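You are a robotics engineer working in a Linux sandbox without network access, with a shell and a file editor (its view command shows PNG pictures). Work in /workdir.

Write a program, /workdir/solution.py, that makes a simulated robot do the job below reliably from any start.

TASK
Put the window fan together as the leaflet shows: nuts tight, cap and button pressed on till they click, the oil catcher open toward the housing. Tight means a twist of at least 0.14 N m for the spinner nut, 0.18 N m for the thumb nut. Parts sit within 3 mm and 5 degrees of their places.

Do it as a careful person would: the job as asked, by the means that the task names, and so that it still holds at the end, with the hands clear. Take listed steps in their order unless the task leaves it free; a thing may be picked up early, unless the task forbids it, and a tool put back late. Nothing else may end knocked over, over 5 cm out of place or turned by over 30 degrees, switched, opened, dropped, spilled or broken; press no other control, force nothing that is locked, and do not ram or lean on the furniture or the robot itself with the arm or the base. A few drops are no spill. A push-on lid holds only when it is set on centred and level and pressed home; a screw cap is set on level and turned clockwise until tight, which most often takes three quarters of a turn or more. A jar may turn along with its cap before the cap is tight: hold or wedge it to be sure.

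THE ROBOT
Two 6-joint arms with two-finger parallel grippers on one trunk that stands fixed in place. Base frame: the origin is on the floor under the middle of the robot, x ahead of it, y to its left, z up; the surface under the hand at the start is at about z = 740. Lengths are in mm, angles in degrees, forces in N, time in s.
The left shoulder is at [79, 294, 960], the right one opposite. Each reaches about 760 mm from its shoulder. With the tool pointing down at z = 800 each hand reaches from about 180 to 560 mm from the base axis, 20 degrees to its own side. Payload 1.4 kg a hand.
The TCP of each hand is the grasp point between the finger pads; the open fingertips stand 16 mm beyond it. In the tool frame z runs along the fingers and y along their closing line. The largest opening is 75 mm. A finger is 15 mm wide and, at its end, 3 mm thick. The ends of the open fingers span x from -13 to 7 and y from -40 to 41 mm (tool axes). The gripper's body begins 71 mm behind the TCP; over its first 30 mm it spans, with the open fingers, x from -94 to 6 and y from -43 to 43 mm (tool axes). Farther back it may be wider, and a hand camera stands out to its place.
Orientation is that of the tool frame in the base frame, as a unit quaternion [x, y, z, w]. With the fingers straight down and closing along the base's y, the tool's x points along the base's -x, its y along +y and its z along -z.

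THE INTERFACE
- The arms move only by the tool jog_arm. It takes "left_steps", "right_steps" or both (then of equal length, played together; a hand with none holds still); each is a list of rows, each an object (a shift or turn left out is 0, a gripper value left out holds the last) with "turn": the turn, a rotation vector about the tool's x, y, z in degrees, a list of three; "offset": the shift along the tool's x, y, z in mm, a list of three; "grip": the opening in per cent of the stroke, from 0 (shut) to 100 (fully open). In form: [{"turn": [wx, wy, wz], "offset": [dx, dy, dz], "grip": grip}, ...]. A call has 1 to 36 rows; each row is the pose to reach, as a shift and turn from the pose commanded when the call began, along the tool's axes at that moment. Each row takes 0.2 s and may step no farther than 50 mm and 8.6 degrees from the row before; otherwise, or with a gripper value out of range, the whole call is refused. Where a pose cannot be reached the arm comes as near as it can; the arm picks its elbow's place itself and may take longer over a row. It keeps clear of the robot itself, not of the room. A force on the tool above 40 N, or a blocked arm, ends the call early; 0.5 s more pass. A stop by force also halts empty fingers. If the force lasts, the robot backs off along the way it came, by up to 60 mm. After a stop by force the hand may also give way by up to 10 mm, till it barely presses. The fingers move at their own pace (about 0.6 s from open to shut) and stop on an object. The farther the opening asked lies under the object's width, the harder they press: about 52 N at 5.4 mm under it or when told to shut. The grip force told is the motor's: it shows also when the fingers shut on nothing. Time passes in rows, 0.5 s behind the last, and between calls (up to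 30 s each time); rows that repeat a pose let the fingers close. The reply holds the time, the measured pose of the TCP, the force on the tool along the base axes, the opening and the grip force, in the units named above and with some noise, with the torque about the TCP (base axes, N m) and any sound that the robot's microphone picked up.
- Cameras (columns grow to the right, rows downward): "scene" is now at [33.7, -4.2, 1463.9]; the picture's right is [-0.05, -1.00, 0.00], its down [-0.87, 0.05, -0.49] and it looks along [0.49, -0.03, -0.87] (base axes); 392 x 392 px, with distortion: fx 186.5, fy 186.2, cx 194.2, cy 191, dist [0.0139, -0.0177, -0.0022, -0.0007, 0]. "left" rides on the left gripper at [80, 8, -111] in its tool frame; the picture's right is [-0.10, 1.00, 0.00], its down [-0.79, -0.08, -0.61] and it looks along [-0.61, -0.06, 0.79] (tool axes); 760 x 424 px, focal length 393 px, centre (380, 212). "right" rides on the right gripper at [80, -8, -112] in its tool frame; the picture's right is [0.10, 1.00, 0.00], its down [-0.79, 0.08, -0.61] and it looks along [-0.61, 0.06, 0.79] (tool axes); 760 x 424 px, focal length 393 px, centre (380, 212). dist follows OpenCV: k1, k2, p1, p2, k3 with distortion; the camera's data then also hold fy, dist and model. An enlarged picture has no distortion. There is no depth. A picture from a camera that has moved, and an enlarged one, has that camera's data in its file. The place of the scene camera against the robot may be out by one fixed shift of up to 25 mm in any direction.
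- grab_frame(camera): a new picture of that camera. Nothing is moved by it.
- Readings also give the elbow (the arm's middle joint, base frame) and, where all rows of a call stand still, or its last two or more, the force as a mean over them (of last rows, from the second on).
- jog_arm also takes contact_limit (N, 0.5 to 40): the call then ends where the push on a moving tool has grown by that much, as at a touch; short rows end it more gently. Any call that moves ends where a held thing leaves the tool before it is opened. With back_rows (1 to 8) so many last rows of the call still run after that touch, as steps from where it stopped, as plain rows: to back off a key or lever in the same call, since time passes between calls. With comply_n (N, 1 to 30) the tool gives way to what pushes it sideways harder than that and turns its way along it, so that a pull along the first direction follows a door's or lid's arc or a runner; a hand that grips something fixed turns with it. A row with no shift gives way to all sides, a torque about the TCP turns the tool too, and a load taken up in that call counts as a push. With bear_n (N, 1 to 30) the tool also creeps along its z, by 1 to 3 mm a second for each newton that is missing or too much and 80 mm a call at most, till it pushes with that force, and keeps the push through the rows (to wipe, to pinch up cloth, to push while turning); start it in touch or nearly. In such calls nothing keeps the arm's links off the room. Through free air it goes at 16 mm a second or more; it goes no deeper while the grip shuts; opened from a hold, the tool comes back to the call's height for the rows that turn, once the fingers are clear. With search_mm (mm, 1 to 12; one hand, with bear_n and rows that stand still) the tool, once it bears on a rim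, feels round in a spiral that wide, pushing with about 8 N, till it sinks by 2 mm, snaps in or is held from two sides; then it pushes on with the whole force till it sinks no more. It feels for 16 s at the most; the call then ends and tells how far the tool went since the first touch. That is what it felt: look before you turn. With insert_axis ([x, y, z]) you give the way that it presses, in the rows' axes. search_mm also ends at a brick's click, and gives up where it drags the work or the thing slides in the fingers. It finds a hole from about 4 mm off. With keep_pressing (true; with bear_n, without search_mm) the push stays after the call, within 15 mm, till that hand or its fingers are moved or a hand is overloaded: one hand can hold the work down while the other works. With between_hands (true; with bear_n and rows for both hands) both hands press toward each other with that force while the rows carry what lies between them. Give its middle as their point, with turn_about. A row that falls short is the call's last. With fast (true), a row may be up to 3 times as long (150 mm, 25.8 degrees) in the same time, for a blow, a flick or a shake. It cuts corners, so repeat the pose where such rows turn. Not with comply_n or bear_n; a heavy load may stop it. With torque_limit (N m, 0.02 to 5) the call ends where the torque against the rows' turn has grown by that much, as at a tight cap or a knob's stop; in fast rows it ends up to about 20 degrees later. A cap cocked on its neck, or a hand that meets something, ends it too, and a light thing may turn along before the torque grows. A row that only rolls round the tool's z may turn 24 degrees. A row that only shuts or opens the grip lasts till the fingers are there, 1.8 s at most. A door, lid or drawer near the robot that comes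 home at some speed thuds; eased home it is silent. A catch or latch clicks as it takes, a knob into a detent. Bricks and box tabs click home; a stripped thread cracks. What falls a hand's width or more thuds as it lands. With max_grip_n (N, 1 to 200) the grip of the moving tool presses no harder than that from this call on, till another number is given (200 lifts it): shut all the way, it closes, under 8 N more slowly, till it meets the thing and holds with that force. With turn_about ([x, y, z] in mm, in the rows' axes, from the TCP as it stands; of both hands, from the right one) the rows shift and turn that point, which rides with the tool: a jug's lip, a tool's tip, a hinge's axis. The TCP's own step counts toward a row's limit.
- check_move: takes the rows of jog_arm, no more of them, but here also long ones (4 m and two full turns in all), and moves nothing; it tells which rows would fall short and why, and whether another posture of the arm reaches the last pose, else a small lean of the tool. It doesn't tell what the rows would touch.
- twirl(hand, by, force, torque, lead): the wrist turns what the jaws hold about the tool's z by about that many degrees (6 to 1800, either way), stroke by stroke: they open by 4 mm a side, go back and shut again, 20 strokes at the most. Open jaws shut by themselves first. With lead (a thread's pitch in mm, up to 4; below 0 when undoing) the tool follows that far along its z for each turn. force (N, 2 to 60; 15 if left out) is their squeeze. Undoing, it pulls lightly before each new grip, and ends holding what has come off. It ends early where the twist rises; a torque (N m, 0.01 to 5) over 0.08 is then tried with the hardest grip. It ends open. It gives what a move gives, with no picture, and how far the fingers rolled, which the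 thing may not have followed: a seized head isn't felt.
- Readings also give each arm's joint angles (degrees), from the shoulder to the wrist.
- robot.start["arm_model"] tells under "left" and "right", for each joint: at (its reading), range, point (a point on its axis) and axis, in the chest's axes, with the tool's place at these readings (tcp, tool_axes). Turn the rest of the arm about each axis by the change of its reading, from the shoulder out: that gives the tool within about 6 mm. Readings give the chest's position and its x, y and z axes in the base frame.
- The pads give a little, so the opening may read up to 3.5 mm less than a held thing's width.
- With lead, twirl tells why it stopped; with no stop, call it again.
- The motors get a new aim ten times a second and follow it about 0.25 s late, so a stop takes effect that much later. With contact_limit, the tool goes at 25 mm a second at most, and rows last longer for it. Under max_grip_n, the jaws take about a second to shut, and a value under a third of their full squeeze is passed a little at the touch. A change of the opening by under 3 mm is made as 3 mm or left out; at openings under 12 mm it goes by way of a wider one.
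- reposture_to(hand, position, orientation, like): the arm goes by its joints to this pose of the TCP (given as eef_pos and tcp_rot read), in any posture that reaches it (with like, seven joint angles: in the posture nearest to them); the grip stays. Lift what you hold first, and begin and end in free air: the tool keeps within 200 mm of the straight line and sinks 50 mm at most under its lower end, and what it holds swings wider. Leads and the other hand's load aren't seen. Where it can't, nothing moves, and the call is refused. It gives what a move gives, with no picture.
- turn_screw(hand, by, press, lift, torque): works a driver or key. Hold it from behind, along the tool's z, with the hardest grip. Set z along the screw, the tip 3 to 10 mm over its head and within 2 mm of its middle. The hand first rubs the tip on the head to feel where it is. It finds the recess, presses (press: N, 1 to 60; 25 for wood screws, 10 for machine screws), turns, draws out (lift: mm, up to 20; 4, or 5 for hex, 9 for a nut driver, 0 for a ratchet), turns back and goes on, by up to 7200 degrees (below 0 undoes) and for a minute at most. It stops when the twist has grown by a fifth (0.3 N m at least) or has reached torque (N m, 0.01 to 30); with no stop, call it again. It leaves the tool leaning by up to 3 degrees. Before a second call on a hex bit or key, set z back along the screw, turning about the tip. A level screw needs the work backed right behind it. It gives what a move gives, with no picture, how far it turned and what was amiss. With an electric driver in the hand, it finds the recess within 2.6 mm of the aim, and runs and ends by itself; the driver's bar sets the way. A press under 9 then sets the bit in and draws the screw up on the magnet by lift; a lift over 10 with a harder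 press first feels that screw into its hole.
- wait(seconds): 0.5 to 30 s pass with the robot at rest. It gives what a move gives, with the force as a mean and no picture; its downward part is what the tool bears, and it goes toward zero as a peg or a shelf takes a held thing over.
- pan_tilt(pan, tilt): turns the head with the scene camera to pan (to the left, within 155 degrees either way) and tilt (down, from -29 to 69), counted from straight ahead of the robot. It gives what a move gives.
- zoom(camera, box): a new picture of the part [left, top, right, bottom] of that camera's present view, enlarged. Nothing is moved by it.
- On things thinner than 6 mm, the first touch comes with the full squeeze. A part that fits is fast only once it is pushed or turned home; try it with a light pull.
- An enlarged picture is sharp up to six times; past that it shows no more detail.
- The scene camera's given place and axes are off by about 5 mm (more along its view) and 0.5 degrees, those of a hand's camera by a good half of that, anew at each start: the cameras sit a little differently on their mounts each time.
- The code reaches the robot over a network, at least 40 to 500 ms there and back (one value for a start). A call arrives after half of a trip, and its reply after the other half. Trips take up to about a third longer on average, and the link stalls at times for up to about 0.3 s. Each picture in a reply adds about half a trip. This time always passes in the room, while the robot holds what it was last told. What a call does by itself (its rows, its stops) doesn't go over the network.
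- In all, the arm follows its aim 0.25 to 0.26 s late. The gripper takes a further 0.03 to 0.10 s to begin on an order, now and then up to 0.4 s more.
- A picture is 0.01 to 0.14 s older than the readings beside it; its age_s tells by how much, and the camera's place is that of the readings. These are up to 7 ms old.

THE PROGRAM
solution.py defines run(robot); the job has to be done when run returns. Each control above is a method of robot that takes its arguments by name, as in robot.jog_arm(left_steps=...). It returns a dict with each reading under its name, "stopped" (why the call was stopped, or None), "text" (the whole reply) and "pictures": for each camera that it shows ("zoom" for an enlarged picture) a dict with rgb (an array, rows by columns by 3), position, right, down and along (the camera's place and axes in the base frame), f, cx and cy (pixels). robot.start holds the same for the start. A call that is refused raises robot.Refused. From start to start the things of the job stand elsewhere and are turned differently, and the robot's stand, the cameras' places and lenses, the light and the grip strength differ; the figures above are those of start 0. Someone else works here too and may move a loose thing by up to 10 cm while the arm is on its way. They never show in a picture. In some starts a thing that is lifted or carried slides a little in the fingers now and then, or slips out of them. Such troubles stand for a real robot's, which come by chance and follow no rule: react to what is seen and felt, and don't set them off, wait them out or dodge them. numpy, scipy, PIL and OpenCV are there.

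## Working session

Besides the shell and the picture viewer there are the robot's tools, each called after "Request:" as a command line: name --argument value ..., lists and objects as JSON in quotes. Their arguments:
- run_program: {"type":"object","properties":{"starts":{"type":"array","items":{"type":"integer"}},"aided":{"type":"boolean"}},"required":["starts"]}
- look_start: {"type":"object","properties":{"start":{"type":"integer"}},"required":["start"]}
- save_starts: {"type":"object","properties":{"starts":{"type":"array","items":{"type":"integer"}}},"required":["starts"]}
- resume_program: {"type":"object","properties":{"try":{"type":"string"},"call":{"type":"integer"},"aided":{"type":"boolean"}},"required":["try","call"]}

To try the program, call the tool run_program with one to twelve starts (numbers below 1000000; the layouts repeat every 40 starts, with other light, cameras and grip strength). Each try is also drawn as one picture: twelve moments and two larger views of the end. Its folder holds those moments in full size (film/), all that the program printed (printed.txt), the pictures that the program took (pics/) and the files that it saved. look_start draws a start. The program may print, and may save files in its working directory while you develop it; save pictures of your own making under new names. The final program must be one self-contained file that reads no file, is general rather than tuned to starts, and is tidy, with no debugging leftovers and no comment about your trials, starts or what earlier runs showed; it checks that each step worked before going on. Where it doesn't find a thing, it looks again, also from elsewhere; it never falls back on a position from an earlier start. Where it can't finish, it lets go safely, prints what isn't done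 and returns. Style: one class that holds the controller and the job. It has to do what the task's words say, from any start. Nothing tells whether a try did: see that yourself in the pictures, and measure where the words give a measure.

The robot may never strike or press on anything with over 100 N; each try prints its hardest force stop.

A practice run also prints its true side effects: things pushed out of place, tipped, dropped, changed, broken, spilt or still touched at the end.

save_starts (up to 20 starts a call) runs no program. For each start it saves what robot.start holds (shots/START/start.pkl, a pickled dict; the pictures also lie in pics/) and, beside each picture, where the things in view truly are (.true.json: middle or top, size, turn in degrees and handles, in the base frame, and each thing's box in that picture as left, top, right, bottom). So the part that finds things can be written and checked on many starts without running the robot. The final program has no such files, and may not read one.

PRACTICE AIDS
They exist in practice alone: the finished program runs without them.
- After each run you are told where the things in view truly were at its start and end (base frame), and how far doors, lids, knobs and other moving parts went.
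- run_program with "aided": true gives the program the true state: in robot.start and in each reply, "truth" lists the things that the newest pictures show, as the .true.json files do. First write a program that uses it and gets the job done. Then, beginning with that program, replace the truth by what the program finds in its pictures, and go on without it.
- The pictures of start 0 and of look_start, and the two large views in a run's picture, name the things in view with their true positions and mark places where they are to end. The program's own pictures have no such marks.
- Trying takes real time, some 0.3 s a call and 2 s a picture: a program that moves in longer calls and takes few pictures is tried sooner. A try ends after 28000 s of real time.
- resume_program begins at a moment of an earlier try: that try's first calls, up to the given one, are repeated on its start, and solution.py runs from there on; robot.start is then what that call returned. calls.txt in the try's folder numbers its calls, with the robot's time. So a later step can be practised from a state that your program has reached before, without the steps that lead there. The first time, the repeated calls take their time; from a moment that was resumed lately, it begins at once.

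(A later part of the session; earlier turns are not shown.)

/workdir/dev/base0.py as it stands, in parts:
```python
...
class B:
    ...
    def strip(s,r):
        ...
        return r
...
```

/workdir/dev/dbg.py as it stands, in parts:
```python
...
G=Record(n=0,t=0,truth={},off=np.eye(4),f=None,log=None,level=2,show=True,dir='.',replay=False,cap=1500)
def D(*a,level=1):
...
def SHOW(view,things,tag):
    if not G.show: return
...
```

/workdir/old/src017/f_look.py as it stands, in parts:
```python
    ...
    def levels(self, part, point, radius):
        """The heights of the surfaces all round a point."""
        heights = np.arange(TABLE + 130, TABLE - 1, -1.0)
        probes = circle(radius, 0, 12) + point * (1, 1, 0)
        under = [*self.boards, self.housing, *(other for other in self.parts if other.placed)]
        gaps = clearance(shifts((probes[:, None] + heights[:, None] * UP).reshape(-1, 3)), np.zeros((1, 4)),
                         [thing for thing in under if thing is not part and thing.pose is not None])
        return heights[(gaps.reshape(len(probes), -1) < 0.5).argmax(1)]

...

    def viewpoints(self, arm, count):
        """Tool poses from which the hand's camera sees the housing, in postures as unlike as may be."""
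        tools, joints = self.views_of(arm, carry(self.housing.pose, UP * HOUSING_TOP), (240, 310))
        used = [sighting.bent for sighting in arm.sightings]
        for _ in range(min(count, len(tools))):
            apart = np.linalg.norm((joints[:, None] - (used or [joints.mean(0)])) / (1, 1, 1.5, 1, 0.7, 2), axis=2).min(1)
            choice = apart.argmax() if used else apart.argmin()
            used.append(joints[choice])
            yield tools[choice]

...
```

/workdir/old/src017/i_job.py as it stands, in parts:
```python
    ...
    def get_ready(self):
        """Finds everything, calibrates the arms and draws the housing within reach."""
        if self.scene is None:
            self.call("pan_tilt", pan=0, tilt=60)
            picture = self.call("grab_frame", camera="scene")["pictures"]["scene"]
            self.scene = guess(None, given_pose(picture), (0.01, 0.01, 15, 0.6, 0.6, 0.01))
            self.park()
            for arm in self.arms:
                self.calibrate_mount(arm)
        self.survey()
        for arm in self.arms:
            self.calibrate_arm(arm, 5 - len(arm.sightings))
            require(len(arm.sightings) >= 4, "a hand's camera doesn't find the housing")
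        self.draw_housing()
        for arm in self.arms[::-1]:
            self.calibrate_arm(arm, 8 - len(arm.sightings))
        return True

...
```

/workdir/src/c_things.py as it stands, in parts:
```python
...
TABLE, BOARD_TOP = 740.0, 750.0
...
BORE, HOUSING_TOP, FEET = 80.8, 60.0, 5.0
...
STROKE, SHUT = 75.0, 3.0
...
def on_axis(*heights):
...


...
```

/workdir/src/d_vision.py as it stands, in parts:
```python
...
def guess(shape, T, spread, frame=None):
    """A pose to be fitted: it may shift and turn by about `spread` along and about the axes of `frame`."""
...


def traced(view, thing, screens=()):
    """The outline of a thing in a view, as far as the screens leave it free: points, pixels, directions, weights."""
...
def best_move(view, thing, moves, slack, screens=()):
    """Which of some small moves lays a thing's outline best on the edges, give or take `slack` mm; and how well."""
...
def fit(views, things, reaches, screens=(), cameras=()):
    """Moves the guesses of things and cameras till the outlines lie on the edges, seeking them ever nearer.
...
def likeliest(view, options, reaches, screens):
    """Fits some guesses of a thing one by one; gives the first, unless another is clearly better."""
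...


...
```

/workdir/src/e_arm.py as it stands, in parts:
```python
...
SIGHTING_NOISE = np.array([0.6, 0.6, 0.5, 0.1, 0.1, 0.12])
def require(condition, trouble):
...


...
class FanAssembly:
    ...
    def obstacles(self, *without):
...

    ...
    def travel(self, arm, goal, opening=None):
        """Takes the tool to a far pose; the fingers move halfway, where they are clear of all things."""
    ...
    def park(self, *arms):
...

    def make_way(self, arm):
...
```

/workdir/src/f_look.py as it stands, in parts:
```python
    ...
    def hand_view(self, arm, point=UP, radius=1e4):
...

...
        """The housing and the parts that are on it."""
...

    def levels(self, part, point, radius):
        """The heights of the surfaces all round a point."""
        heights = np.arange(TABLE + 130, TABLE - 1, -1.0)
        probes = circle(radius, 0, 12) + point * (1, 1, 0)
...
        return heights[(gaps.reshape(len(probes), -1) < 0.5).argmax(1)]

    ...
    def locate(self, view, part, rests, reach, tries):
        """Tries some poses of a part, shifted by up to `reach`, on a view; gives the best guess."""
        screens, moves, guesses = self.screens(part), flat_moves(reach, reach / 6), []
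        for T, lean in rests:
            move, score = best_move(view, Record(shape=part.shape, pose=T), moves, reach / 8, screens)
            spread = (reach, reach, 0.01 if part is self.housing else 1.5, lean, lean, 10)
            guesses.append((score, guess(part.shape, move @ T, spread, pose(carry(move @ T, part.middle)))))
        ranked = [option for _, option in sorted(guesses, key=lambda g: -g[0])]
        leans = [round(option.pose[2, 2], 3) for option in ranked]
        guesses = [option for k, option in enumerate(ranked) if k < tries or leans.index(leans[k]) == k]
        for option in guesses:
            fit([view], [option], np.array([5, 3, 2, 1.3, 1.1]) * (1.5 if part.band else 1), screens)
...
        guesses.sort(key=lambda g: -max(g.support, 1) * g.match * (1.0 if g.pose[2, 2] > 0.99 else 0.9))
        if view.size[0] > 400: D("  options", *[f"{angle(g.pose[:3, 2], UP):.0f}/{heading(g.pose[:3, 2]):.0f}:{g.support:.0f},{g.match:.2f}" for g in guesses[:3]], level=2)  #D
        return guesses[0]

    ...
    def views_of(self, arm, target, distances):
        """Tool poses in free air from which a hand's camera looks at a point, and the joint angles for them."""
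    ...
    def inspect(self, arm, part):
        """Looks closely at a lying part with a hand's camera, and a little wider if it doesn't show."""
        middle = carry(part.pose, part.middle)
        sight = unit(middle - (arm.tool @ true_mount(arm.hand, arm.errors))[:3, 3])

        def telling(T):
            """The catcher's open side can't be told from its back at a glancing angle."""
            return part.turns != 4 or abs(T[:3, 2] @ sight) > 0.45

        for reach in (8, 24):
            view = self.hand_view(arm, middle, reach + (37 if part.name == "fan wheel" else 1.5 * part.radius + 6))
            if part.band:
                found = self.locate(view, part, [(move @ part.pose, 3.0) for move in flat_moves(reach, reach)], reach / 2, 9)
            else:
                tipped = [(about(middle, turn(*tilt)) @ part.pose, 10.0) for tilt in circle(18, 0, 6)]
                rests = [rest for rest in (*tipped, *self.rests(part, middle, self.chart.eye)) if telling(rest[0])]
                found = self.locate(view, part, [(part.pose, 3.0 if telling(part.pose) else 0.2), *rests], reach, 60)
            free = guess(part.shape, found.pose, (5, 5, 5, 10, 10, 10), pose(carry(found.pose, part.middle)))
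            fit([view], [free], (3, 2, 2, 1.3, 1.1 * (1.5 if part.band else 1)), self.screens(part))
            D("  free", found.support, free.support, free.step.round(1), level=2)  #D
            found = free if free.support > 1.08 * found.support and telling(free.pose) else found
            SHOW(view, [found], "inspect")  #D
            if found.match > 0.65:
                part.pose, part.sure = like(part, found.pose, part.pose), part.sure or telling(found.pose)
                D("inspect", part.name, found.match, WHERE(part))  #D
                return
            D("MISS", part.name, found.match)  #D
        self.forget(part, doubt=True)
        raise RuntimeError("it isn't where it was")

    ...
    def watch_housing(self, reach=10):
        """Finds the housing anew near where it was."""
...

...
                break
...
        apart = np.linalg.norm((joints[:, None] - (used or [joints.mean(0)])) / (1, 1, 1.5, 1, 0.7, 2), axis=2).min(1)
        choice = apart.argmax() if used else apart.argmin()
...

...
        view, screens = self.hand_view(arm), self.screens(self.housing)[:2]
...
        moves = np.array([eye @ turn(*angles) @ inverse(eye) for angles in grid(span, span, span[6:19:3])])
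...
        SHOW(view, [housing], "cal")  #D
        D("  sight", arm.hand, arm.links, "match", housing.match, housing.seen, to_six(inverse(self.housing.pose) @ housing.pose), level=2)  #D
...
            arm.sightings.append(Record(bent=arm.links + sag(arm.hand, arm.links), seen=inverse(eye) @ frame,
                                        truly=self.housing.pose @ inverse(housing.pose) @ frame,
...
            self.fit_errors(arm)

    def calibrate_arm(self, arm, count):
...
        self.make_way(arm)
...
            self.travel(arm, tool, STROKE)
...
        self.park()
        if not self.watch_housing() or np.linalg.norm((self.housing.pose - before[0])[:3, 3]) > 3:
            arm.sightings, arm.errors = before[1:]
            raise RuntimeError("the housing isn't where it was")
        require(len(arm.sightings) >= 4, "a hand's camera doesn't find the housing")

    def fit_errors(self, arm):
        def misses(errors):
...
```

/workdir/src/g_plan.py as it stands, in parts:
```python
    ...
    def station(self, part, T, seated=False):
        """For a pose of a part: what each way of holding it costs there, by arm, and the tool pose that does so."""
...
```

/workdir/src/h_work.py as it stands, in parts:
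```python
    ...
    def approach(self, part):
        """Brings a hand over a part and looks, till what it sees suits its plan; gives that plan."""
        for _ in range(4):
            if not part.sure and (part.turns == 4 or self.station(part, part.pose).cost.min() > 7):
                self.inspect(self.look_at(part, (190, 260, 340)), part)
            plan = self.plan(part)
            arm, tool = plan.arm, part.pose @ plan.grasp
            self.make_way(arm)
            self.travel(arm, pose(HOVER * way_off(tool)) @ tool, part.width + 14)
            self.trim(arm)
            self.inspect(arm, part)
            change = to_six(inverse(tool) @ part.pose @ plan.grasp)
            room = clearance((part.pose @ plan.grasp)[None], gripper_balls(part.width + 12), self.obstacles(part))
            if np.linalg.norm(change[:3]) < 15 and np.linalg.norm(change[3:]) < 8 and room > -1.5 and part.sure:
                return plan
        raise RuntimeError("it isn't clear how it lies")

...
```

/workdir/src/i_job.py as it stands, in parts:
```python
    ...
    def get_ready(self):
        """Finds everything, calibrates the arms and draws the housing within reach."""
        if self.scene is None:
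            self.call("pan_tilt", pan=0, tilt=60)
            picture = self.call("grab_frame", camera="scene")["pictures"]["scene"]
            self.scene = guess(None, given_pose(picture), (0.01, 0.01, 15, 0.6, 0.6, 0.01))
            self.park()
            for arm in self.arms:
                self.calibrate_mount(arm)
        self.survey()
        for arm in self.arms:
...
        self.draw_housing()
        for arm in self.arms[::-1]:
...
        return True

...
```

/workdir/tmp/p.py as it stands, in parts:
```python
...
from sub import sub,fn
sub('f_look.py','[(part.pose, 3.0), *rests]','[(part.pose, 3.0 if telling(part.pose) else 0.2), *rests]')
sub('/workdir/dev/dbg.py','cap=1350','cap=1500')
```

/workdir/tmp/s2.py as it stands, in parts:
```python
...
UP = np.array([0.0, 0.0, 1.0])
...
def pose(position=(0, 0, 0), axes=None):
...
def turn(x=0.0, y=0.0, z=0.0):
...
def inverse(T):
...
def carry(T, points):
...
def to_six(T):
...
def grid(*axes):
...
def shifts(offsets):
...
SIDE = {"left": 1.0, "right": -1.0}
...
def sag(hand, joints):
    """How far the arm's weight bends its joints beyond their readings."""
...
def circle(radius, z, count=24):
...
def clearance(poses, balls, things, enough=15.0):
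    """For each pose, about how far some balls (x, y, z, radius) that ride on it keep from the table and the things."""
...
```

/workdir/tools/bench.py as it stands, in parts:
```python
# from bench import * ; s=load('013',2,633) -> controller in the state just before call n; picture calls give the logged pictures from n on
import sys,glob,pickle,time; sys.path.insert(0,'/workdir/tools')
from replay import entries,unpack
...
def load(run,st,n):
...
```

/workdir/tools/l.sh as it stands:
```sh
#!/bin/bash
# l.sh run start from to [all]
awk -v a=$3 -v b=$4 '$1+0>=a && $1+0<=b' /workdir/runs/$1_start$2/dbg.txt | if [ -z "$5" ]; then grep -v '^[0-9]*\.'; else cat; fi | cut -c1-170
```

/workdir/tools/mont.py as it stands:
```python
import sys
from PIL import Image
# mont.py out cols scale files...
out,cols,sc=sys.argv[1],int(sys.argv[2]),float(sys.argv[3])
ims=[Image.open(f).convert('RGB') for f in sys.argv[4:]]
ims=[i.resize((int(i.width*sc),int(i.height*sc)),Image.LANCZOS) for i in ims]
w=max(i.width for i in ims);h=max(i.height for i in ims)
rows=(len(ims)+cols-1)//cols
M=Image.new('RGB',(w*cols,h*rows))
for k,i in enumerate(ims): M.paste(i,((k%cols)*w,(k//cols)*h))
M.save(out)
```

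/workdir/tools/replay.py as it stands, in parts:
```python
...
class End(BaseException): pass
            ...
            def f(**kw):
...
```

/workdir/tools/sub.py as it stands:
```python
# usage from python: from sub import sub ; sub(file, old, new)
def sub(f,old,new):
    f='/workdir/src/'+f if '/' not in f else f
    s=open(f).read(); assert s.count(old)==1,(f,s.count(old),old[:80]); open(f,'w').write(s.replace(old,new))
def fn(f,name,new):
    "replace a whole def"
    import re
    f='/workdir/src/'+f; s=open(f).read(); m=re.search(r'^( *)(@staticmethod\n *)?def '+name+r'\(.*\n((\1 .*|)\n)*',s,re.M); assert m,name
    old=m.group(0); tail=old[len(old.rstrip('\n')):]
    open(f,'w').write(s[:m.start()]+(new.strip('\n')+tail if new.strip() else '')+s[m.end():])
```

View /workdir/tmp/m.png

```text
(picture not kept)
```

```bash
cd /workdir && python3 - <<'EOF'
import sys; sys.path.insert(0,'/workdir/tools')
from sub import sub, fn
sub('f_look.py',"""            fit([view], [option], np.array([5, 3, 2, 1.3, 1.1]) * (1.5 if part.band else 1), screens)
        guesses.sort""","""            fit([view], [option], np.array([5, 3, 2, 1.3, 1.1]) * (1.5 if part.band else 1), screens)
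            if not part.band and clearance(option.pose[None], np.r_[part.middle, part.middle[2]][None], self.fan(part)) < -5:
                option.match = 0.0
        guesses.sort""")
sub('f_look.py',"""        under = [*self.boards, self.housing, *(other for other in self.parts if other.placed)]
        gaps = clearance(shifts((probes[:, None] + heights[:, None] * UP).reshape(-1, 3)), np.zeros((1, 4)),
                         [thing for thing in under if thing is not part and thing.pose is not None])
""","""        gaps = clearance(shifts((probes[:, None] + heights[:, None] * UP).reshape(-1, 3)), np.zeros((1, 4)), self.boards + self.fan(part))
""")
sub('f_look.py',"""    def levels(self, part, point, radius):""","""    def fan(self, without):
        \"\"\"The housing and the parts that are on it.\"\"\"
        return self.obstacles(without, *self.boards, *self.fixtures, *(part for part in self.parts if not part.placed))

    def levels(self, part, point, radius):""")
fn('f_look.py','viewpoints','''
    def viewpoint(self, arm, used):
        """A tool pose from which the hand's camera sees the housing, in a posture unlike those used; and that posture."""
        for farthest in (310, 380, 450):
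            tools, joints = self.views_of(arm, carry(self.housing.pose, UP * HOUSING_TOP), range(240, farthest + 1, 70))
            if len(tools) > 12:
                break
        require(len(tools), "a hand's camera gets no view of the housing")
        apart = np.linalg.norm((joints[:, None] - (used or [joints.mean(0)])) / (1, 1, 1.5, 1, 0.7, 2), axis=2).min(1)
        choice = apart.argmax() if used else apart.argmin()
        return tools[choice], joints[choice]

    def sight_housing(self, arm):
        """Notes where the hand's camera truly is, by its view of the housing."""
        view, screens = self.hand_view(arm), self.screens(self.housing)[:2]
        eye, span = view.camera.pose, np.linspace(-1, 1, 25) * (12 if len(arm.sightings) < 3 else 4)
        moves = np.array([eye @ turn(*angles) @ inverse(eye) for angles in grid(span, span, span[6:19:3])])
        options = [Record(shape=self.housing.shape, pose=pose(eye[:3, :3] @ offset) @ self.housing.pose)
                   for offset in 1.5 * span[-1] * np.r_[on_axis(0, -1, 1), circle(1, 0, 4)]]
        options = [guess(o.shape, best_move(view, o, moves, span[-1] / 4, screens)[0] @ o.pose, (15, 15, 15, 4, 4, 4)) for o in options]
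        housing = likeliest(view, options, (12, 9, 6, 4, 2, 1.5), screens)
        SHOW(view, [housing], "cal")  #D
        D("  sight", arm.hand, arm.links, "match", housing.match, housing.seen, to_six(inverse(self.housing.pose) @ housing.pose), level=2)  #D
        if housing.match > 0.7:
            frame, noise = pose(housing.pose[:3, 3]), np.linalg.inv(housing.information) + np.diag(SIGHTING_NOISE ** 2)
            arm.sightings.append(Record(bent=arm.links + sag(arm.hand, arm.links), seen=inverse(eye) @ frame,
                                        truly=self.housing.pose @ inverse(housing.pose) @ frame,
                                        weights=np.linalg.inv(np.linalg.cholesky(noise))))
            self.fit_errors(arm)
''')
fn('f_look.py','calibrate_arm','''
    def calibrate_arm(self, arm, count):
        """Looks at the housing from one posture after another, till the arm's errors are fitted to `count` sightings."""
        self.make_way(arm)
        before, used = (self.housing.pose, list(arm.sightings), arm.errors), [sighting.bent for sighting in arm.sightings]
        while len(arm.sightings) < count and len(used) < count + 3:
            tool, joints = self.viewpoint(arm, used)
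            used.append(joints)
            self.travel(arm, tool, STROKE)
            self.sight_housing(arm)
        self.park()
        if not self.watch_housing() or np.linalg.norm((self.housing.pose - before[0])[:3, 3]) > 3:
            arm.sightings, arm.errors = before[1:]
            raise RuntimeError("the housing isn't where it was")
        require(len(arm.sightings) >= 4, "a hand's camera doesn't find the housing")
''')
sub('i_job.py','''            self.calibrate_arm(arm, 5 - len(arm.sightings))
            require(len(arm.sightings) >= 4, "a hand's camera doesn't find the housing")
''','''            self.calibrate_arm(arm, 5)
''')
sub('i_job.py',"self.calibrate_arm(arm, 8 - len(arm.sightings))","self.calibrate_arm(arm, 8)")
EOF
cat > tools/t_cal.py <<'EOF'
from bench import *
import re,io
G.show=False
for a in sys.argv[1:]:
    run,st=a.split(':'); L=[l for l in open(f'/workdir/runs/{run}_start{st}/dbg.txt') if ' sight ' in l]
    pick=[l for l in L if float(l.split('match ')[1].split()[0])<0.8]+[next(l for l in L if h in l) for h in SIDE]
    for l in dict.fromkeys(pick):
        n=int(l.split('.')[0]); s=load(run,st,n); arm=s.arms['right' in l]; arm.sightings=[]; G.f=io.StringIO(); s.fit_errors=lambda a:0; t=time.time(); s.sight_housing(arm)
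        print(a,n,'old',l.split('match ')[1][:4],'new',G.f.getvalue().split('match ')[1].strip(),f'{time.time()-t:.1f}s',[len(s.views_of(arm,carry(s.housing.pose,UP*60),(d,))[0]) for d in (240,310,380,450)])
EOF
cd tools; export OMP_NUM_THREADS=1 OPENBLAS_NUM_THREADS=1; (python3 t_insp.py '017_15' 'button' | sed 's/free.*\] \/\/ //; s/inspect //; s/options //' | cut -c1-120 > ../tmp/b17.txt & python3 t_cal.py 017:19 017:15 016:2 016:8 017:7; wait); cat ../tmp/b17.txt; grep -h " sight " ../runs/01[67]*/dbg.txt | sed 's/.*match //' | awk '{print $1}' | sort -n | head -20 | tr '\n' ' '
```

```text
017:19 22 old 0.61 new 0.91 396.29 [10.16 6.37 -4.82 -1.14 1.75 -2.53] 1.0s [5, 12, 13, 13]
017:19 24 old 0.55 new 0.87 477.99 [14.51 4.74 -4.89 -0.9 0.9 -2.74] 0.9s [5, 12, 13, 13]
017:19 54 old 0.88 new 0.88 484.57 [33.55 10.59 -6.46 -0.86 -4.27 -0.79] 1.0s [0, 1, 8, 11]
017:15 23 old 0.91 new 0.91 512.97 [-6.83 10.25 5.05 1.82 1.39 -2.42] 0.9s [5, 9, 12, 12]
017:15 39 old 0.92 new 0.92 477.58 [-0.9 2.17 -2.52 -1.42 0.1 -2.21] 0.9s [9, 22, 17, 14]
016:2 22 old 0.83 new 0.83 413.39 [10.7 12.75 17.48 4.24 -1.2 -1.76] 0.8s [19, 26, 20, 14]
016:2 37 old 0.87 new 0.87 417.55 [20.41 -14.58 -21.51 -6.4 -0.95 -1.79] 0.9s [1, 10, 14, 14]
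016:8 22 old 0.83 new 0.83 480.46 [1.56 -6.36 0.01 -1.21 -0.9 2. ] 0.9s [1, 8, 12, 12]
016:8 37 old 0.91 new 0.91 459.84 [21.02 -8.98 -6.21 -1.47 -1.4 -2.41] 1.0s [1, 6, 13, 13]
017:7 23 old 0.51 new 0.81 464.20 [7.99 15.54 4.73 0.27 1.73 1. ] 1.0s [12, 13, 14, 13]
017:7 38 old 0.91 new 0.91 361.73 [12.72 6.39 7.43 -3.24 0.79 -0.51] 1.0s [15, 25, 24, 14]
017_15:150 OK 90/88:43,0.81 90/-92:27,0.59 81/-90:17,0.54 // speed button 0.81 [ 558.2 -228.1 751.9] tilt 90 dir 88 yaw 
017_15:154 OK 91/88:52,0.96 91/88:52,0.95 91/88:52,0.96 // speed button 0.96 [ 558.8 -227.8 752.3] tilt 91 dir 88 yaw 80
017_15:981 OK 90/-136:56,0.96 90/-136:56,0.95 90/44:39,0.68 // speed button 0.96 [ 346.1 -419.9 754. ] tilt 90 dir -136 
017_15:998 OK 90/-136:42,0.91 90/-136:42,0.91 90/44:40,0.69 // speed button 0.91 [ 346.3 -419.6 753.8] tilt 90 dir -136 
017_15:1015 OK 90/-136:54,0.92 90/-136:53,0.92 90/44:37,0.66 // speed button 0.92 [ 346.3 -419.7 754.1] tilt 90 dir -136
017_15:1041 OK 90/132:34,0.95 90/-47:15,0.39 80/107:3,0.55 // speed button 0.95 [ 587.4 -188.1 752.2] tilt 90 dir 132 ya
017_15:1068 OK 90/132:35,0.95 92/87:5,0.84 98/-175:4,0.84 // speed button 0.95 [ 589.4 -186.4 752.2] tilt 90 dir 132 yaw
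017_15:1073 FAIL 83/-179:30,0.58 91/-0:27,0.56 92/148:22,0.59 // MISS speed button 0.58
017_15:1076 OK 93/84:52,0.73 90/-89:48,0.71 90/-87:42,0.70 // speed button 0.73 [ 548.7 -154.8 859.6] tilt 93 dir 84 yaw
017_15:1081 OK 87/-32:61,0.76 91/-56:35,0.59 94/149:21,0.60 // speed button 0.76 [ 545.6 -140.1 859.3] tilt 87 dir -32 y
017_15:1085 FAIL 91/-180:30,0.63 59/-31:31,0.62 93/0:28,0.61 // MISS speed button 0.63
017_15:1092 OK 80/-30:37,0.68 55/-33:33,0.66 56/-25:31,0.65 // speed button 0.68 [ 527.2 -139.7 859.2] tilt 80 dir -30 y
017_15:1095 OK 63/-32:27,0.66 84/-27:27,0.61 84/-28:27,0.61 // speed button 0.70 [ 517.6 -132. 863.2] tilt 62 dir -30 ya
017_15:1098 OK 56/-18:38,0.73 58/-33:38,0.70 79/-29:38,0.68 // speed button 0.73 [ 521.7 -130.4 865.3] tilt 56 dir -18 y
speed button 14 [0.81 1.2 ] [0.58 0.49]
0.51 0.52 0.55 0.61 0.77 0.80 0.80 0.81 0.82 0.82 0.82 0.82 0.83 0.83 0.83 0.83 0.83 0.83 0.83 0.83 
```

```bash
cd /workdir/tools && python3 - <<'EOF'
from bench import *
for n in (1041,1076,1081,1098):
    s=load('017',15,n); p=s.parts[-1]
    try: s.inspect(s.arms[1],p)
    except RuntimeError as e: print(e)
EOF
python3 mont.py ../tmp/m.png 2 0.7 ../tmp/o1041_inspect.jpg ../tmp/o1076_inspect.jpg ../tmp/o1081_inspect.jpg ../tmp/o1098_inspect.jpg
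```

```text
1041.   options 90/-47:15,0.40 106/162:4,0.57 89/-179:3,0.55
1041.   free 14.55 14.55 [0. 0. 0. 0. 0. -0.]
1041 MISS speed button 0.40
1041.   options 90/132:34,0.95 90/-47:15,0.39 80/107:3,0.55
1041.   free 33.66 33.66 [-0. -0. -0. -0. -0. 0.]
1041 inspect speed button 0.95 [ 587.4 -188.1 752.2] tilt 90 dir 132 yaw 42.6 | err [241.4 229.1 0.2] tilt 90 yaw -46.0
1076.   options 90/90:34,0.64 113/-179:23,0.54 113/-179:20,0.52
1076.   free 33.90 34.46 [0.1 -0. 0. 0.1 0. 0. ]
1076 MISS speed button 0.64
1076.   options 93/84:52,0.73 90/-89:48,0.71 90/-87:42,0.70
1076.   free 52.36 52.81 [-0.4 0. 0.1 0. -0. -0. ]
1076 inspect speed button 0.73 [ 548.7 -154.8 859.6] tilt 93 dir 84 yaw 79.7 | err [202.7 262.4 107.6] tilt 90 yaw -46.0
1081.   options 86/-37:33,0.56 87/146:20,0.50 80/1:1,0.27
1081.   free 32.83 24.06 [0.3 0.3 0.6 -0.4 -0.6 -1.1]
1081 MISS speed button 0.56
1081.   options 87/-32:61,0.76 91/-56:35,0.59 94/149:21,0.60
1081.   free 60.82 46.79 [-0.5 -0.7 0.4 -0.1 -0.3 -0.9]
1081 inspect speed button 0.76 [ 545.6 -140.1 859.3] tilt 87 dir -32 yaw 56.6 | err [199.5 277.1 107.3] tilt 90 yaw -46.0
1098.   options 56/-18:38,0.73 58/-33:38,0.70 79/-29:38,0.68
1098.   free 38.33 38.38 [-0.1 -0.1 0.1 0.1 0. -0.1]
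1098 inspect speed button 0.73 [ 521.7 -130.4 865.3] tilt 56 dir -18 yaw 118.8 | err [175.7 286.8 113.3] tilt 90 yaw -46.0
```

View /workdir/tmp/m.png

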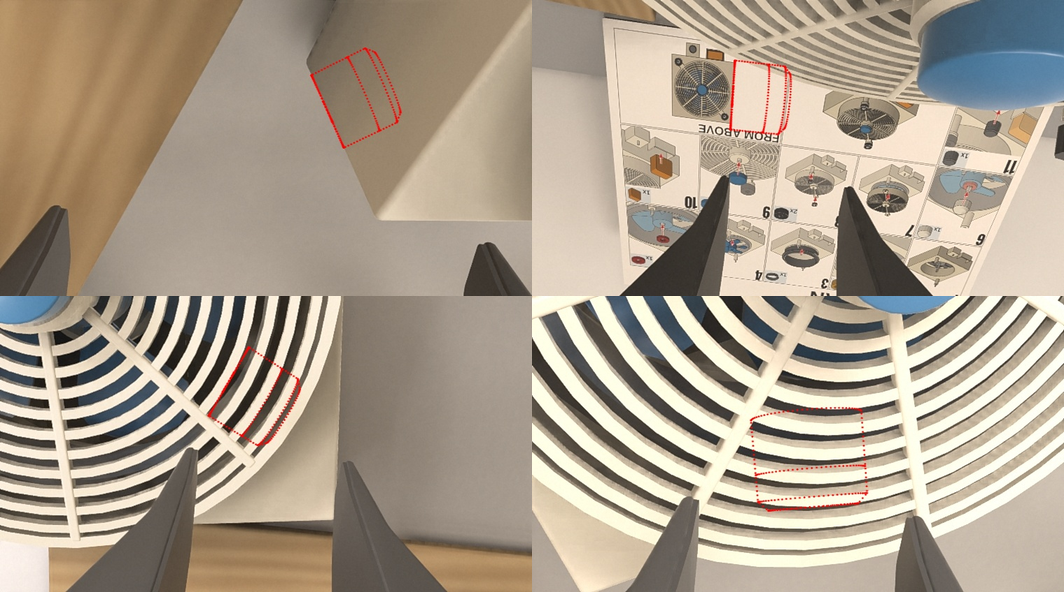

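```bash
cd /workdir && python3 - <<'EOF'
import sys; sys.path.insert(0,'/workdir/tools')
from sub import sub, fn
sub('f_look.py',"""            if not part.band and clearance(option.pose[None], np.r_[part.middle, part.middle[2]][None], self.fan(part)) < -5:
                option.match = 0.0
""","""            if not part.band:
                outside = clearance(option.pose[None], np.r_[part.middle, part.middle[2]][None], self.fan(part))[0] > -5
                option.match *= outside * min(1.0, option.seen / (0.65 * traced(view, option)[3].sum() + 1))
""")
sub('f_look.py',"            if found.match > 0.65:\n                part.pose, part.sure","            if found.match > (0.82 if found.pose[2, 3] > TABLE + 90 and not part.band else 0.65):  # the guard is full of edges\n                part.pose, part.sure")
sub('h_work.py',"(part.turns == 4 or self.station(","(part.turns == 4 or part.doubts or self.station(")
EOF
cd tools; export OMP_NUM_THREADS=1 OPENBLAS_NUM_THREADS=1; (python3 t_insp.py '016*' > ../tmp/b16.txt & python3 t_insp.py '017*' > ../tmp/b17.txt; wait); cat ../tmp/b16.txt ../tmp/b17.txt | grep -v " OK " | sed 's/free.*\] \/\/ //; s/inspect //; s/options //' | cut -c1-120; cd ..; tools/l.sh 017 3 136 165 | cut -c1-150 | head -12; tools/l.sh 017 10 50 135 | grep -v found | cut -c1-150; tools/l.sh 017 7 50 120 | grep -v found | cut -c1-150
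```

```text
016_0:219 FAIL 10/-53:7,0.50 4/98:-4,0.36 9/103:1,0.39 // MISS fan wheel 0.54
016_13:332 FAIL 0/-170:84,0.00 11/175:54,0.00 12/178:55,0.00 // MISS red washer 0.00
016_13:334 FAIL 0/98:84,0.00 13/119:56,0.00 0/165:84,0.00 // MISS red washer 0.00
016_15:386 FAIL 12/120:56,0.00 0/95:84,0.00 1/-61:81,0.00 // MISS red washer 0.00
016_2:557 FAIL 2/42:75,0.64 2/74:70,0.63 1/87:62,0.59 // MISS fan guard 0.64
016_5:817 FAIL 99/124:19,0.62 180/111:13,0.43 0/78:-9,0.26 // MISS oil catcher 0.62
016_5:821 FAIL 76/132:16,0.49 1/31:12,0.46 69/125:13,0.46 // MISS oil catcher 0.49
016_8:361 FAIL 0/-48:81,0.00 11/-32:58,0.00 14/-42:59,0.00 // MISS red washer 0.00
016_8:1199 FAIL 90/154:17,0.62 180/106:9,0.49 69/154:7,0.49 // MISS oil catcher 0.62
brass spacer 7 [0.99 0.4 ] [0.98 0.36]
grease ring 7 [0.91 0.27] [0.8  0.24]
fan wheel 9 [0.93 0.23] [0.54 0.19]
red washer 14 [0.69 0.29] [0.   0.17]
spinner nut 11 [0.9  0.44] [0.85 0.35]
fan guard 10 [0.84 0.35] [0.64 0.27]
thumb nut 19 [0.95 0.52] [0.88 0.4 ]
guard cap 7 [0.97 0.43] [0.87 0.36]
oil catcher 21 [0.86 0.5 ] [0.49 0.27]
speed button 5 [0.94 0.49] [0.92 0.42]
017_15:1041 FAIL 90/132:34,0.60 90/-47:15,0.39 90/133:3,0.30 // MISS speed button 0.60
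017_15:1068 FAIL 90/132:35,0.60 92/87:5,0.34 98/-175:4,0.20 // MISS speed button 0.60
017_15:1073 FAIL 83/-179:30,0.58 91/-0:27,0.56 92/148:22,0.59 // MISS speed button 0.58
017_15:1076 FAIL 93/84:52,0.73 90/-89:48,0.71 90/-87:42,0.70 // MISS speed button 0.73
017_15:1081 FAIL 87/-32:61,0.76 91/-56:35,0.59 94/149:21,0.60 // MISS speed button 0.76
017_15:1085 FAIL 91/-180:30,0.63 59/-31:31,0.62 93/0:28,0.61 // MISS speed button 0.63
017_15:1092 FAIL 55/-24:34,0.63 87/-52:30,0.61 92/1:28,0.60 // MISS speed button 0.69
017_15:1095 FAIL 90/-1:29,0.62 88/-57:28,0.63 58/-27:27,0.64 // MISS speed button 0.62
017_15:1098 FAIL 93/125:44,0.73 58/-20:38,0.73 58/-33:38,0.70 // MISS speed button 0.73
017_3:139 FAIL 90/178:-20,0.07 20/103:-22,0.06 89/-147:-21,0.05 // MISS brass spacer 0.02
brass spacer 10 [0.89 0.44] [0.02 0.36]
grease ring 9 [0.9  0.27] [0.84 0.25]
fan wheel 9 [0.99 0.2 ] [0.96 0.19]
red washer 9 [0.95 0.18] [0.92 0.17]
spinner nut 13 [0.9  0.45] [0.82 0.36]
fan guard 9 [0.85 0.3 ] [0.81 0.27]
thumb nut 21 [0.96 0.48] [0.92 0.41]
guard cap 9 [0.98 0.41] [0.93 0.35]
oil catcher 31 [0.88 0.49] [0.74 0.34]
speed button 25 [0.83 0.85] [0.58 0.41]
136 watch 0.89 [455.2 -34.4 804.5] tilt 0 dir 0 yaw -86.9 | err [0.4 0.6 5.5] tilt 0 yaw -87.0
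136 plan brass spacer 4.93 direct 4.93 pick 1.33 place 1.77 True
136   way left [0. 0. 12.] 20 [7. 19. 140. 19. -20. -84.] [-40. 61. 56. 42. -1. -4.]
139 MISS brass spacer 0.03
140 MISS brass spacer 0.05
140 TROUBLE it isn't where it was
152 watch 0.89 [455.2 -34.4 804.5] tilt 0 dir 2 yaw -86.9 | err [0.4 0.6 5.5] tilt 0 yaw -87.0
152 plan brass spacer 4.90 direct 4.90 pick 1.29 place 1.77 True
152   way left [0. 0. 12.] 20 [-6. 21. 137. 18. -20. -76.] [-40. 61. 56. 42. -1. -4.]
155 inspect brass spacer 0.99 [338.7 306.4 746.3] tilt 1 dir -105 yaw 0.0 | err [1.4 2.3 0.3] tilt 0 yaw 80.0
158  gripped 20.40 [1.2 0.9 0.7 -0.2 -0.1 0.3]
160 held brass spacer 0.97 [-0.06 -0.05 -0.4 -0.29 0.33 0.41] 20.40
54 watch 0.88 [ 533.3 -143.1 804.5] tilt 0 dir -173 yaw 88.3 | err [-0. 0. 5.5] tilt 0 yaw 88.0
54 hook right 1.48 [18. 57. 65. 56. 2. 15.] 0 162.60
57 sees 0.87 [-0.2 0.2 -0.7 0. -0. -0.2]
62 TEXT ['stopped in row 3 (right hand): the held thing left the tool; the commanded pose is now the measured one']
71 watch 0.88 [ 519.7 -142.4 804.5] tilt 0 dir -174 yaw 88.2 | err [0.3 0.8 5.5] tilt 0 yaw 88.0
80 watch 0.88 [ 519.9 -142.4 804.5] tilt 0 dir -177 yaw 88.2 | err [0.5 0.8 5.5] tilt 0 yaw 88.0
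80 hook right 1.42 [19. 57. 66. 60. 0. 16.] 0 149.10
83 sees 0.90 [-0.4 0. -0.1 -0. 0. -0. ]
113 watch 0.90 [ 407.6 -131.1 804.5] tilt 0 dir 179 yaw 87.8 | err [0.3 0.3 5.5] tilt 0 yaw 87.0
122 watch 0.91 [ 407.6 -131.2 804.5] tilt 0 dir 176 yaw 87.8 | err [0.3 0.3 5.5] tilt 0 yaw 87.0
122 hook right 1.18 [24. 38. 101. 43. 0. 21.] 0 36.71
125 sees 0.85 [0.5 0.1 0.4 -0. -0.2 -0.1]
130 TEXT ['stopped in row 4 (right hand): the held thing left the tool; the commanded pose is now the measured one']
50 watch 0.88 [564.3 -88.9 804.5] tilt 0 dir -179 yaw 87.2 | err [ 0.1 -0. 5.5] tilt 0 yaw 87.0
50 hook right 1.54 [27. 63. 52. 58. 3. 17.] 0 194.20
54 sees 0.88 [-0.6 0.3 -1.1 -0.1 0.1 -0.2]
60 TEXT ['stopped in row 5 (right hand): the held thing left the tool; the commanded pose is now the measured one']
69 watch 0.89 [532.9 -91.5 804.5] tilt 0 dir -180 yaw 87.2 | err [-0.3 0.5 5.5] tilt 0 yaw 87.0
78 watch 0.90 [532.9 -91.5 804.5] tilt 0 dir 179 yaw 87.2 | err [-0.3 0.5 5.5] tilt 0 yaw 87.0
78 hook right 1.38 [29. 55. 68. 50. 4. 18.] 0 162.75
81 sees 0.89 [-0.7 0.1 -0.8 -0. 0. -0.2]
87 TEXT ['stopped in row 5 (right hand): the held thing left the tool; the commanded pose is now the measured one']
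96 watch 0.90 [495.8 -94.7 804.5] tilt 0 dir 179 yaw 87.3 | err [-0.4 0.3 5.5] tilt 0 yaw 87.0
105 watch 0.91 [496.1 -94.6 804.5] tilt 0 dir 177 yaw 87.3 | err [-0.1 0.4 5.5] tilt 0 yaw 87.0
105 hook right 1.26 [30. 52. 75. 51. 2. 20.] 0 125.75
108 sees 0.91 [-0.6 0.7 -0.7 -0. -0. -0.2]
116 TEXT ['stopped in row 4 (right hand): the held thing left the tool; the commanded pose is now the measured one']
```

```bash
cd /workdir && python3 - <<'EOF'
import sys; sys.path.insert(0,'/workdir/tools')
from sub import sub, fn
sub('f_look.py',"""                outside = clearance(option.pose[None], np.r_[part.middle, part.middle[2]][None], self.fan(part))[0] > -5
""","""                outside = clearance(option.pose[None], np.pad(part.middle + part.face, ((0, 0), (0, 1))), self.fan(part))[0] > -4
""")
EOF
python3 tools/tr.py 017 7 54 63 right 'window fan housing' | cut -c1-170; tools/l.sh 017 7 116 165 | grep -v found| cut -c1-150; python3 tools/tr.py 017 10 84 105 right 'window fan housing' | cut -c1-150 | head -24; grep -h hook runs/017*/dbg.txt | cut -c1-100
```

```text
55 jog 8 [494.3 -69.7 781.1] [27.7 62.5 51.9 58.3 3.5 17. ] F [-0.1, 0.5, 1.2] w 21.8 [([550, -77, 799], 0, 87.0)]
56 jog 3 [494.4 -73.3 780.1] [27.4 62.5 52.2 58.3 3.8 17.1] F [-1.7, -2.1, 2.3] w 5.0 [([550, -77, 799], 0, 87.0)]
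57 jog 3 [494.4 -73.3 780.1] [27.4 62.5 52.2 58.3 3.8 17.1] F [-1.7, -1.5, 2.8] w 5.0 [([550, -77, 799], 0, 87.0)]
58 jog 6 [482. -72.8 778.8] [28. 57.4 62.2 52.1 3.8 18. ] F [12.3, 0.8, 1.5] w 5.0 [([542, -78, 799], 0, 87.0)]
59 jog 5 [464.6 -74.9 777.4] [28.7 53.9 69.4 49. 3.5 18.7] F [10.3, 1.7, 2] w 4.6 [([527, -79, 799], 0, 87.0)]
60 jog 6 [428.7 -83.3 770. ] [29.8 52.1 75.1 50.6 3.3 19.4] F [0.4, -0.4, 0] w 2.0 [([519, -80, 799], 0, 87.0)]
61 rep 0 [428.5 -83.4 770. ] [29.8 52.1 75.1 50.6 3.2 19.4] F [0.6, 0.1, 0] w 2.0 [([519, -80, 799], 0, 87.0)]
62 rep 0 [429.4 -84.8 770.5] [29.6 52. 75.1 50.6 3.3 19.4] F [2.6, 1.3, -0.4] w 2.0 [([519, -80, 799], 0, 87.0)]
63 jog 7 [454.5 -82. 774.6] [28.6 54.7 68.6 52.1 3.7 18.1] F [-3.6, -0.9, -1.1] w 2.3 [([519, -80, 799], 0, 87.0)]
116 TEXT ['stopped in row 4 (right hand): the held thing left the tool; the commanded pose is now the measured one']
125 watch 0.91 [ 421.3 -102. 804.5] tilt 0 dir 176 yaw 87.5 | err [-0.9 1.1 5.5] tilt 0 yaw 88.0
134 watch 0.93 [ 421.4 -102. 804.5] tilt 0 dir 174 yaw 87.5 | err [-0.8 1.2 5.5] tilt 0 yaw 88.0
134 hook right 1.14 [35. 37. 103. 39. 2. 25.] 0 50.74
137 sees 0.91 [-0.1 0.8 -0.2 0.1 -0.1 -0.3]
153 watch 0.91 [ 405.3 -102.4 804.5] tilt 0 dir 173 yaw 87.2 | err [-0.9 0.8 5.5] tilt 0 yaw 87.0
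162 watch 0.93 [ 405.3 -102.4 804.5] tilt 0 dir 172 yaw 87.2 | err [-0.9 0.7 5.5] tilt 0 yaw 87.0
84 jog 8 [ 460.6 -148.4 778.4] [18.9 56.3 65.8 59.7 -0.6 15.6] F [0.5, -0.3, -0.3] w 22.2 [([527, -154, 799], 0, 88.0)]
85 jog 3 [ 460.3 -152.8 778. ] [18.6 56.4 65.7 60.2 0.1 15.7] F [-1.9, -1.8, 1.9] w 2.9 [([527, -153, 799], 0, 88.0)]
86 jog 3 [ 460.2 -152.8 778. ] [18.6 56.4 65.8 60.1 0.1 15.7] F [-0.3, -1.7, 2] w 2.9 [([527, -153, 799], 0, 88.0)]
87 jog 7 [ 425.5 -152.7 772. ] [19.9 52.7 75.2 57.6 -0.6 16.3] F [8.4, -0.9, -1.2] w 2.6 [([524, -153, 799], 0, 88.0)]
88 jog 10 [ 409.7 -149. 777. ] [21.1 45.5 86.6 49.7 -0.3 18.6] F [10.5, -0.5, 1.9] w 2.3 [([507, -151, 799], 0, 87.0)]
89 jog 6 [ 397.5 -146.9 779.4] [22. 42.1 91.8 46.8 -0.1 19.6] F [10.7, -0.5, 1.4] w 2.3 [([495, -149, 799], 0, 87.0)]
90 jog 5 [ 392. -145.5 780.4] [22.6 40.1 94.9 44.5 0.2 20.4] F [11.7, -2.1, 3.2] w 2.3 [([490, -148, 799], 0, 87.0)]
91 jog 4 [ 381.6 -144.6 781.1] [23.2 38.5 97.6 43.6 0.1 21.2] F [10.5, -1.5, 2.9] w 2.3 [([480, -147, 799], 0, 87.0)]
92 jog 5 [ 367.9 -144.4 782.3] [ 24. 36.9 100.4 43.4 -0.2 21.6] F [10.2, -0.6, 3.7] w 2.3 [([466, -146, 799], 0, 87.0)]
93 jog 5 [ 356.3 -143.4 782. ] [ 24.8 35. 103.7 41.9 -0.4 22.4] F [12.6, -1.8, 4.3] w 2.3 [([455, -145, 799], 0, 87.0)]
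94 jog 5 [ 341.5 -143.6 781.6] [ 25.7 33.2 107.1 40.9 -0.5 23.1] F [11.2, -0.6, 4.3] w 2.3 [([441, -144, 799], 0, 87.0)]
95 jog 5 [ 327. -142.8 780.7] [ 26.7 31.3 110.6 39.4 -0.7 24.1] F [12.6, -0.2, 5.4] w 2.3 [([427, -143, 799], 0, 87.0)]
96 jog 4 [ 316.5 -142. 781.1] [ 27.7 29.9 112.9 38.7 -0.5 25.1] F [11.2, -0.9, 4] w 2.3 [([415, -142, 799], 0, 87.0)]
97 jog 3 [ 316.6 -142. 781.1] [ 27.8 29.9 112.9 38.7 -0.4 25.2] F [11.2, -0.7, 3.4] w 2.3 [([415, -142, 799], 0, 87.0)]
98 jog 3 [ 317.3 -141.8 781.4] [ 27.8 30. 112.7 38.8 -0.4 25.1] F [11.6, -0.4, 3.9] w 2.3 [([415, -142, 799], 0, 87.0)]
99 jog 3 [ 317.1 -141.9 781.3] [ 27.9 29.8 113. 38.6 -0.2 25.3] F [11.9, 0, 3] w 2.3 [([415, -142, 799], 0, 87.0)]
100 jog 3 [ 317.5 -141.7 781.4] [ 27.9 29.8 112.8 38.7 -0.2 25.3] F [11.4, -1.3, 2.4] w 2.3 [([415, -142, 799], 0, 87.0)]
101 jog 3 [ 317.6 -141.7 781.4] [ 27.9 29.8 112.9 38.5 -0.1 25.3] F [10.7, -0.9, 3.3] w 2.3 [([415, -142, 799], 0, 87.0)]
102 jog 3 [ 317.6 -141.7 781.4] [ 27.9 29.8 112.9 38.5 -0.1 25.3] F [10.9, 0, 2.7] w 2.3 [([415, -142, 799], 0, 87.0)]
103 jog 3 [ 317.6 -141.7 781.4] [ 27.9 29.8 112.9 38.5 -0.1 25.3] F [10.3, -0.7, 3.8] w 2.3 [([415, -142, 799], 0, 87.0)]
104 jog 3 [ 317.7 -141.7 781.4] [ 27.9 29.8 112.9 38.6 -0.1 25.3] F [9.6, -0.8, 4] w 2.3 [([415, -142, 799], 0, 87.0)]
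105 jog 3 [ 317.7 -141.7 781.4] [ 27.9 29.7 113. 38.4 -0.1 25.3] F [10, -1.7, 3.4] w 2.3 [([415, -142, 799], 0, 87.0)]
54 hook right 1.48 [18. 57. 65. 56. 2. 15.] 0 162.60
80 hook right 1.42 [19. 57. 66. 60. 0. 16.] 0 149.10
122 hook right 1.18 [24. 38. 101. 43. 0. 21.] 0 36.71
148 hook right 1.15 [27. 32. 112. 39. 0. 24.] 0 17.48
51 hook right 2.38 [22. 65. 50. 46. 7. 20.] 9 161.15
96 hook right 1.37 [27. 50. 79. 47. 1. 16.] 0 31.88
122 hook right 1.34 [27. 55. 70. 55. -1. 16.] 0 22.61
145 hook right 1.30 [27. 52. 74. 53. -1. 16.] 0 22.73
54 hook right 2.45 [23. 66. 48. 50. 8. 24.] 9 139.02
96 hook right 1.44 [26. 54. 71. 53. 1. 18.] 17 29.82
49 hook right 2.06 [29. 65. 49. 49. 3. 18.] 14 122.86
90 hook right 1.35 [33. 51. 76. 45. -0. 23.] 17 18.80
52 hook right 2.46 [28. 66. 48. 53. 8. 24.] 9 109.80
91 hook right 1.58 [31. 58. 63. 59. 0. 18.] 18 16.99
53 hook left 2.71 [-33. 63. 55. 36. -2. -1.] 15 105.63
91 hook left 1.56 [-36. 62. 54. 58. -4. -35.] 17 21.36
53 hook left 2.28 [-32. 62. 55. 44. -8. -24.] 8 96.06
90 hook left 1.49 [-34. 59. 61. 55. -2. -27.] 18 17.69
50 hook right 1.54 [27. 63. 52. 58. 3. 17.] 0 194.20
78 hook right 1.38 [29. 55. 68. 50. 4. 18.] 0 162.75
105 hook right 1.26 [30. 52. 75. 51. 2. 20.] 0 125.75
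134 hook right 1.14 [35. 37. 103. 39. 2. 25.] 0 50.74
50 hook right 1.62 [17. 59. 61. 51. 3. 18.] 16 101.22
88 hook right 1.35 [21. 45. 87. 44. 2. 22.] 0 15.75
```

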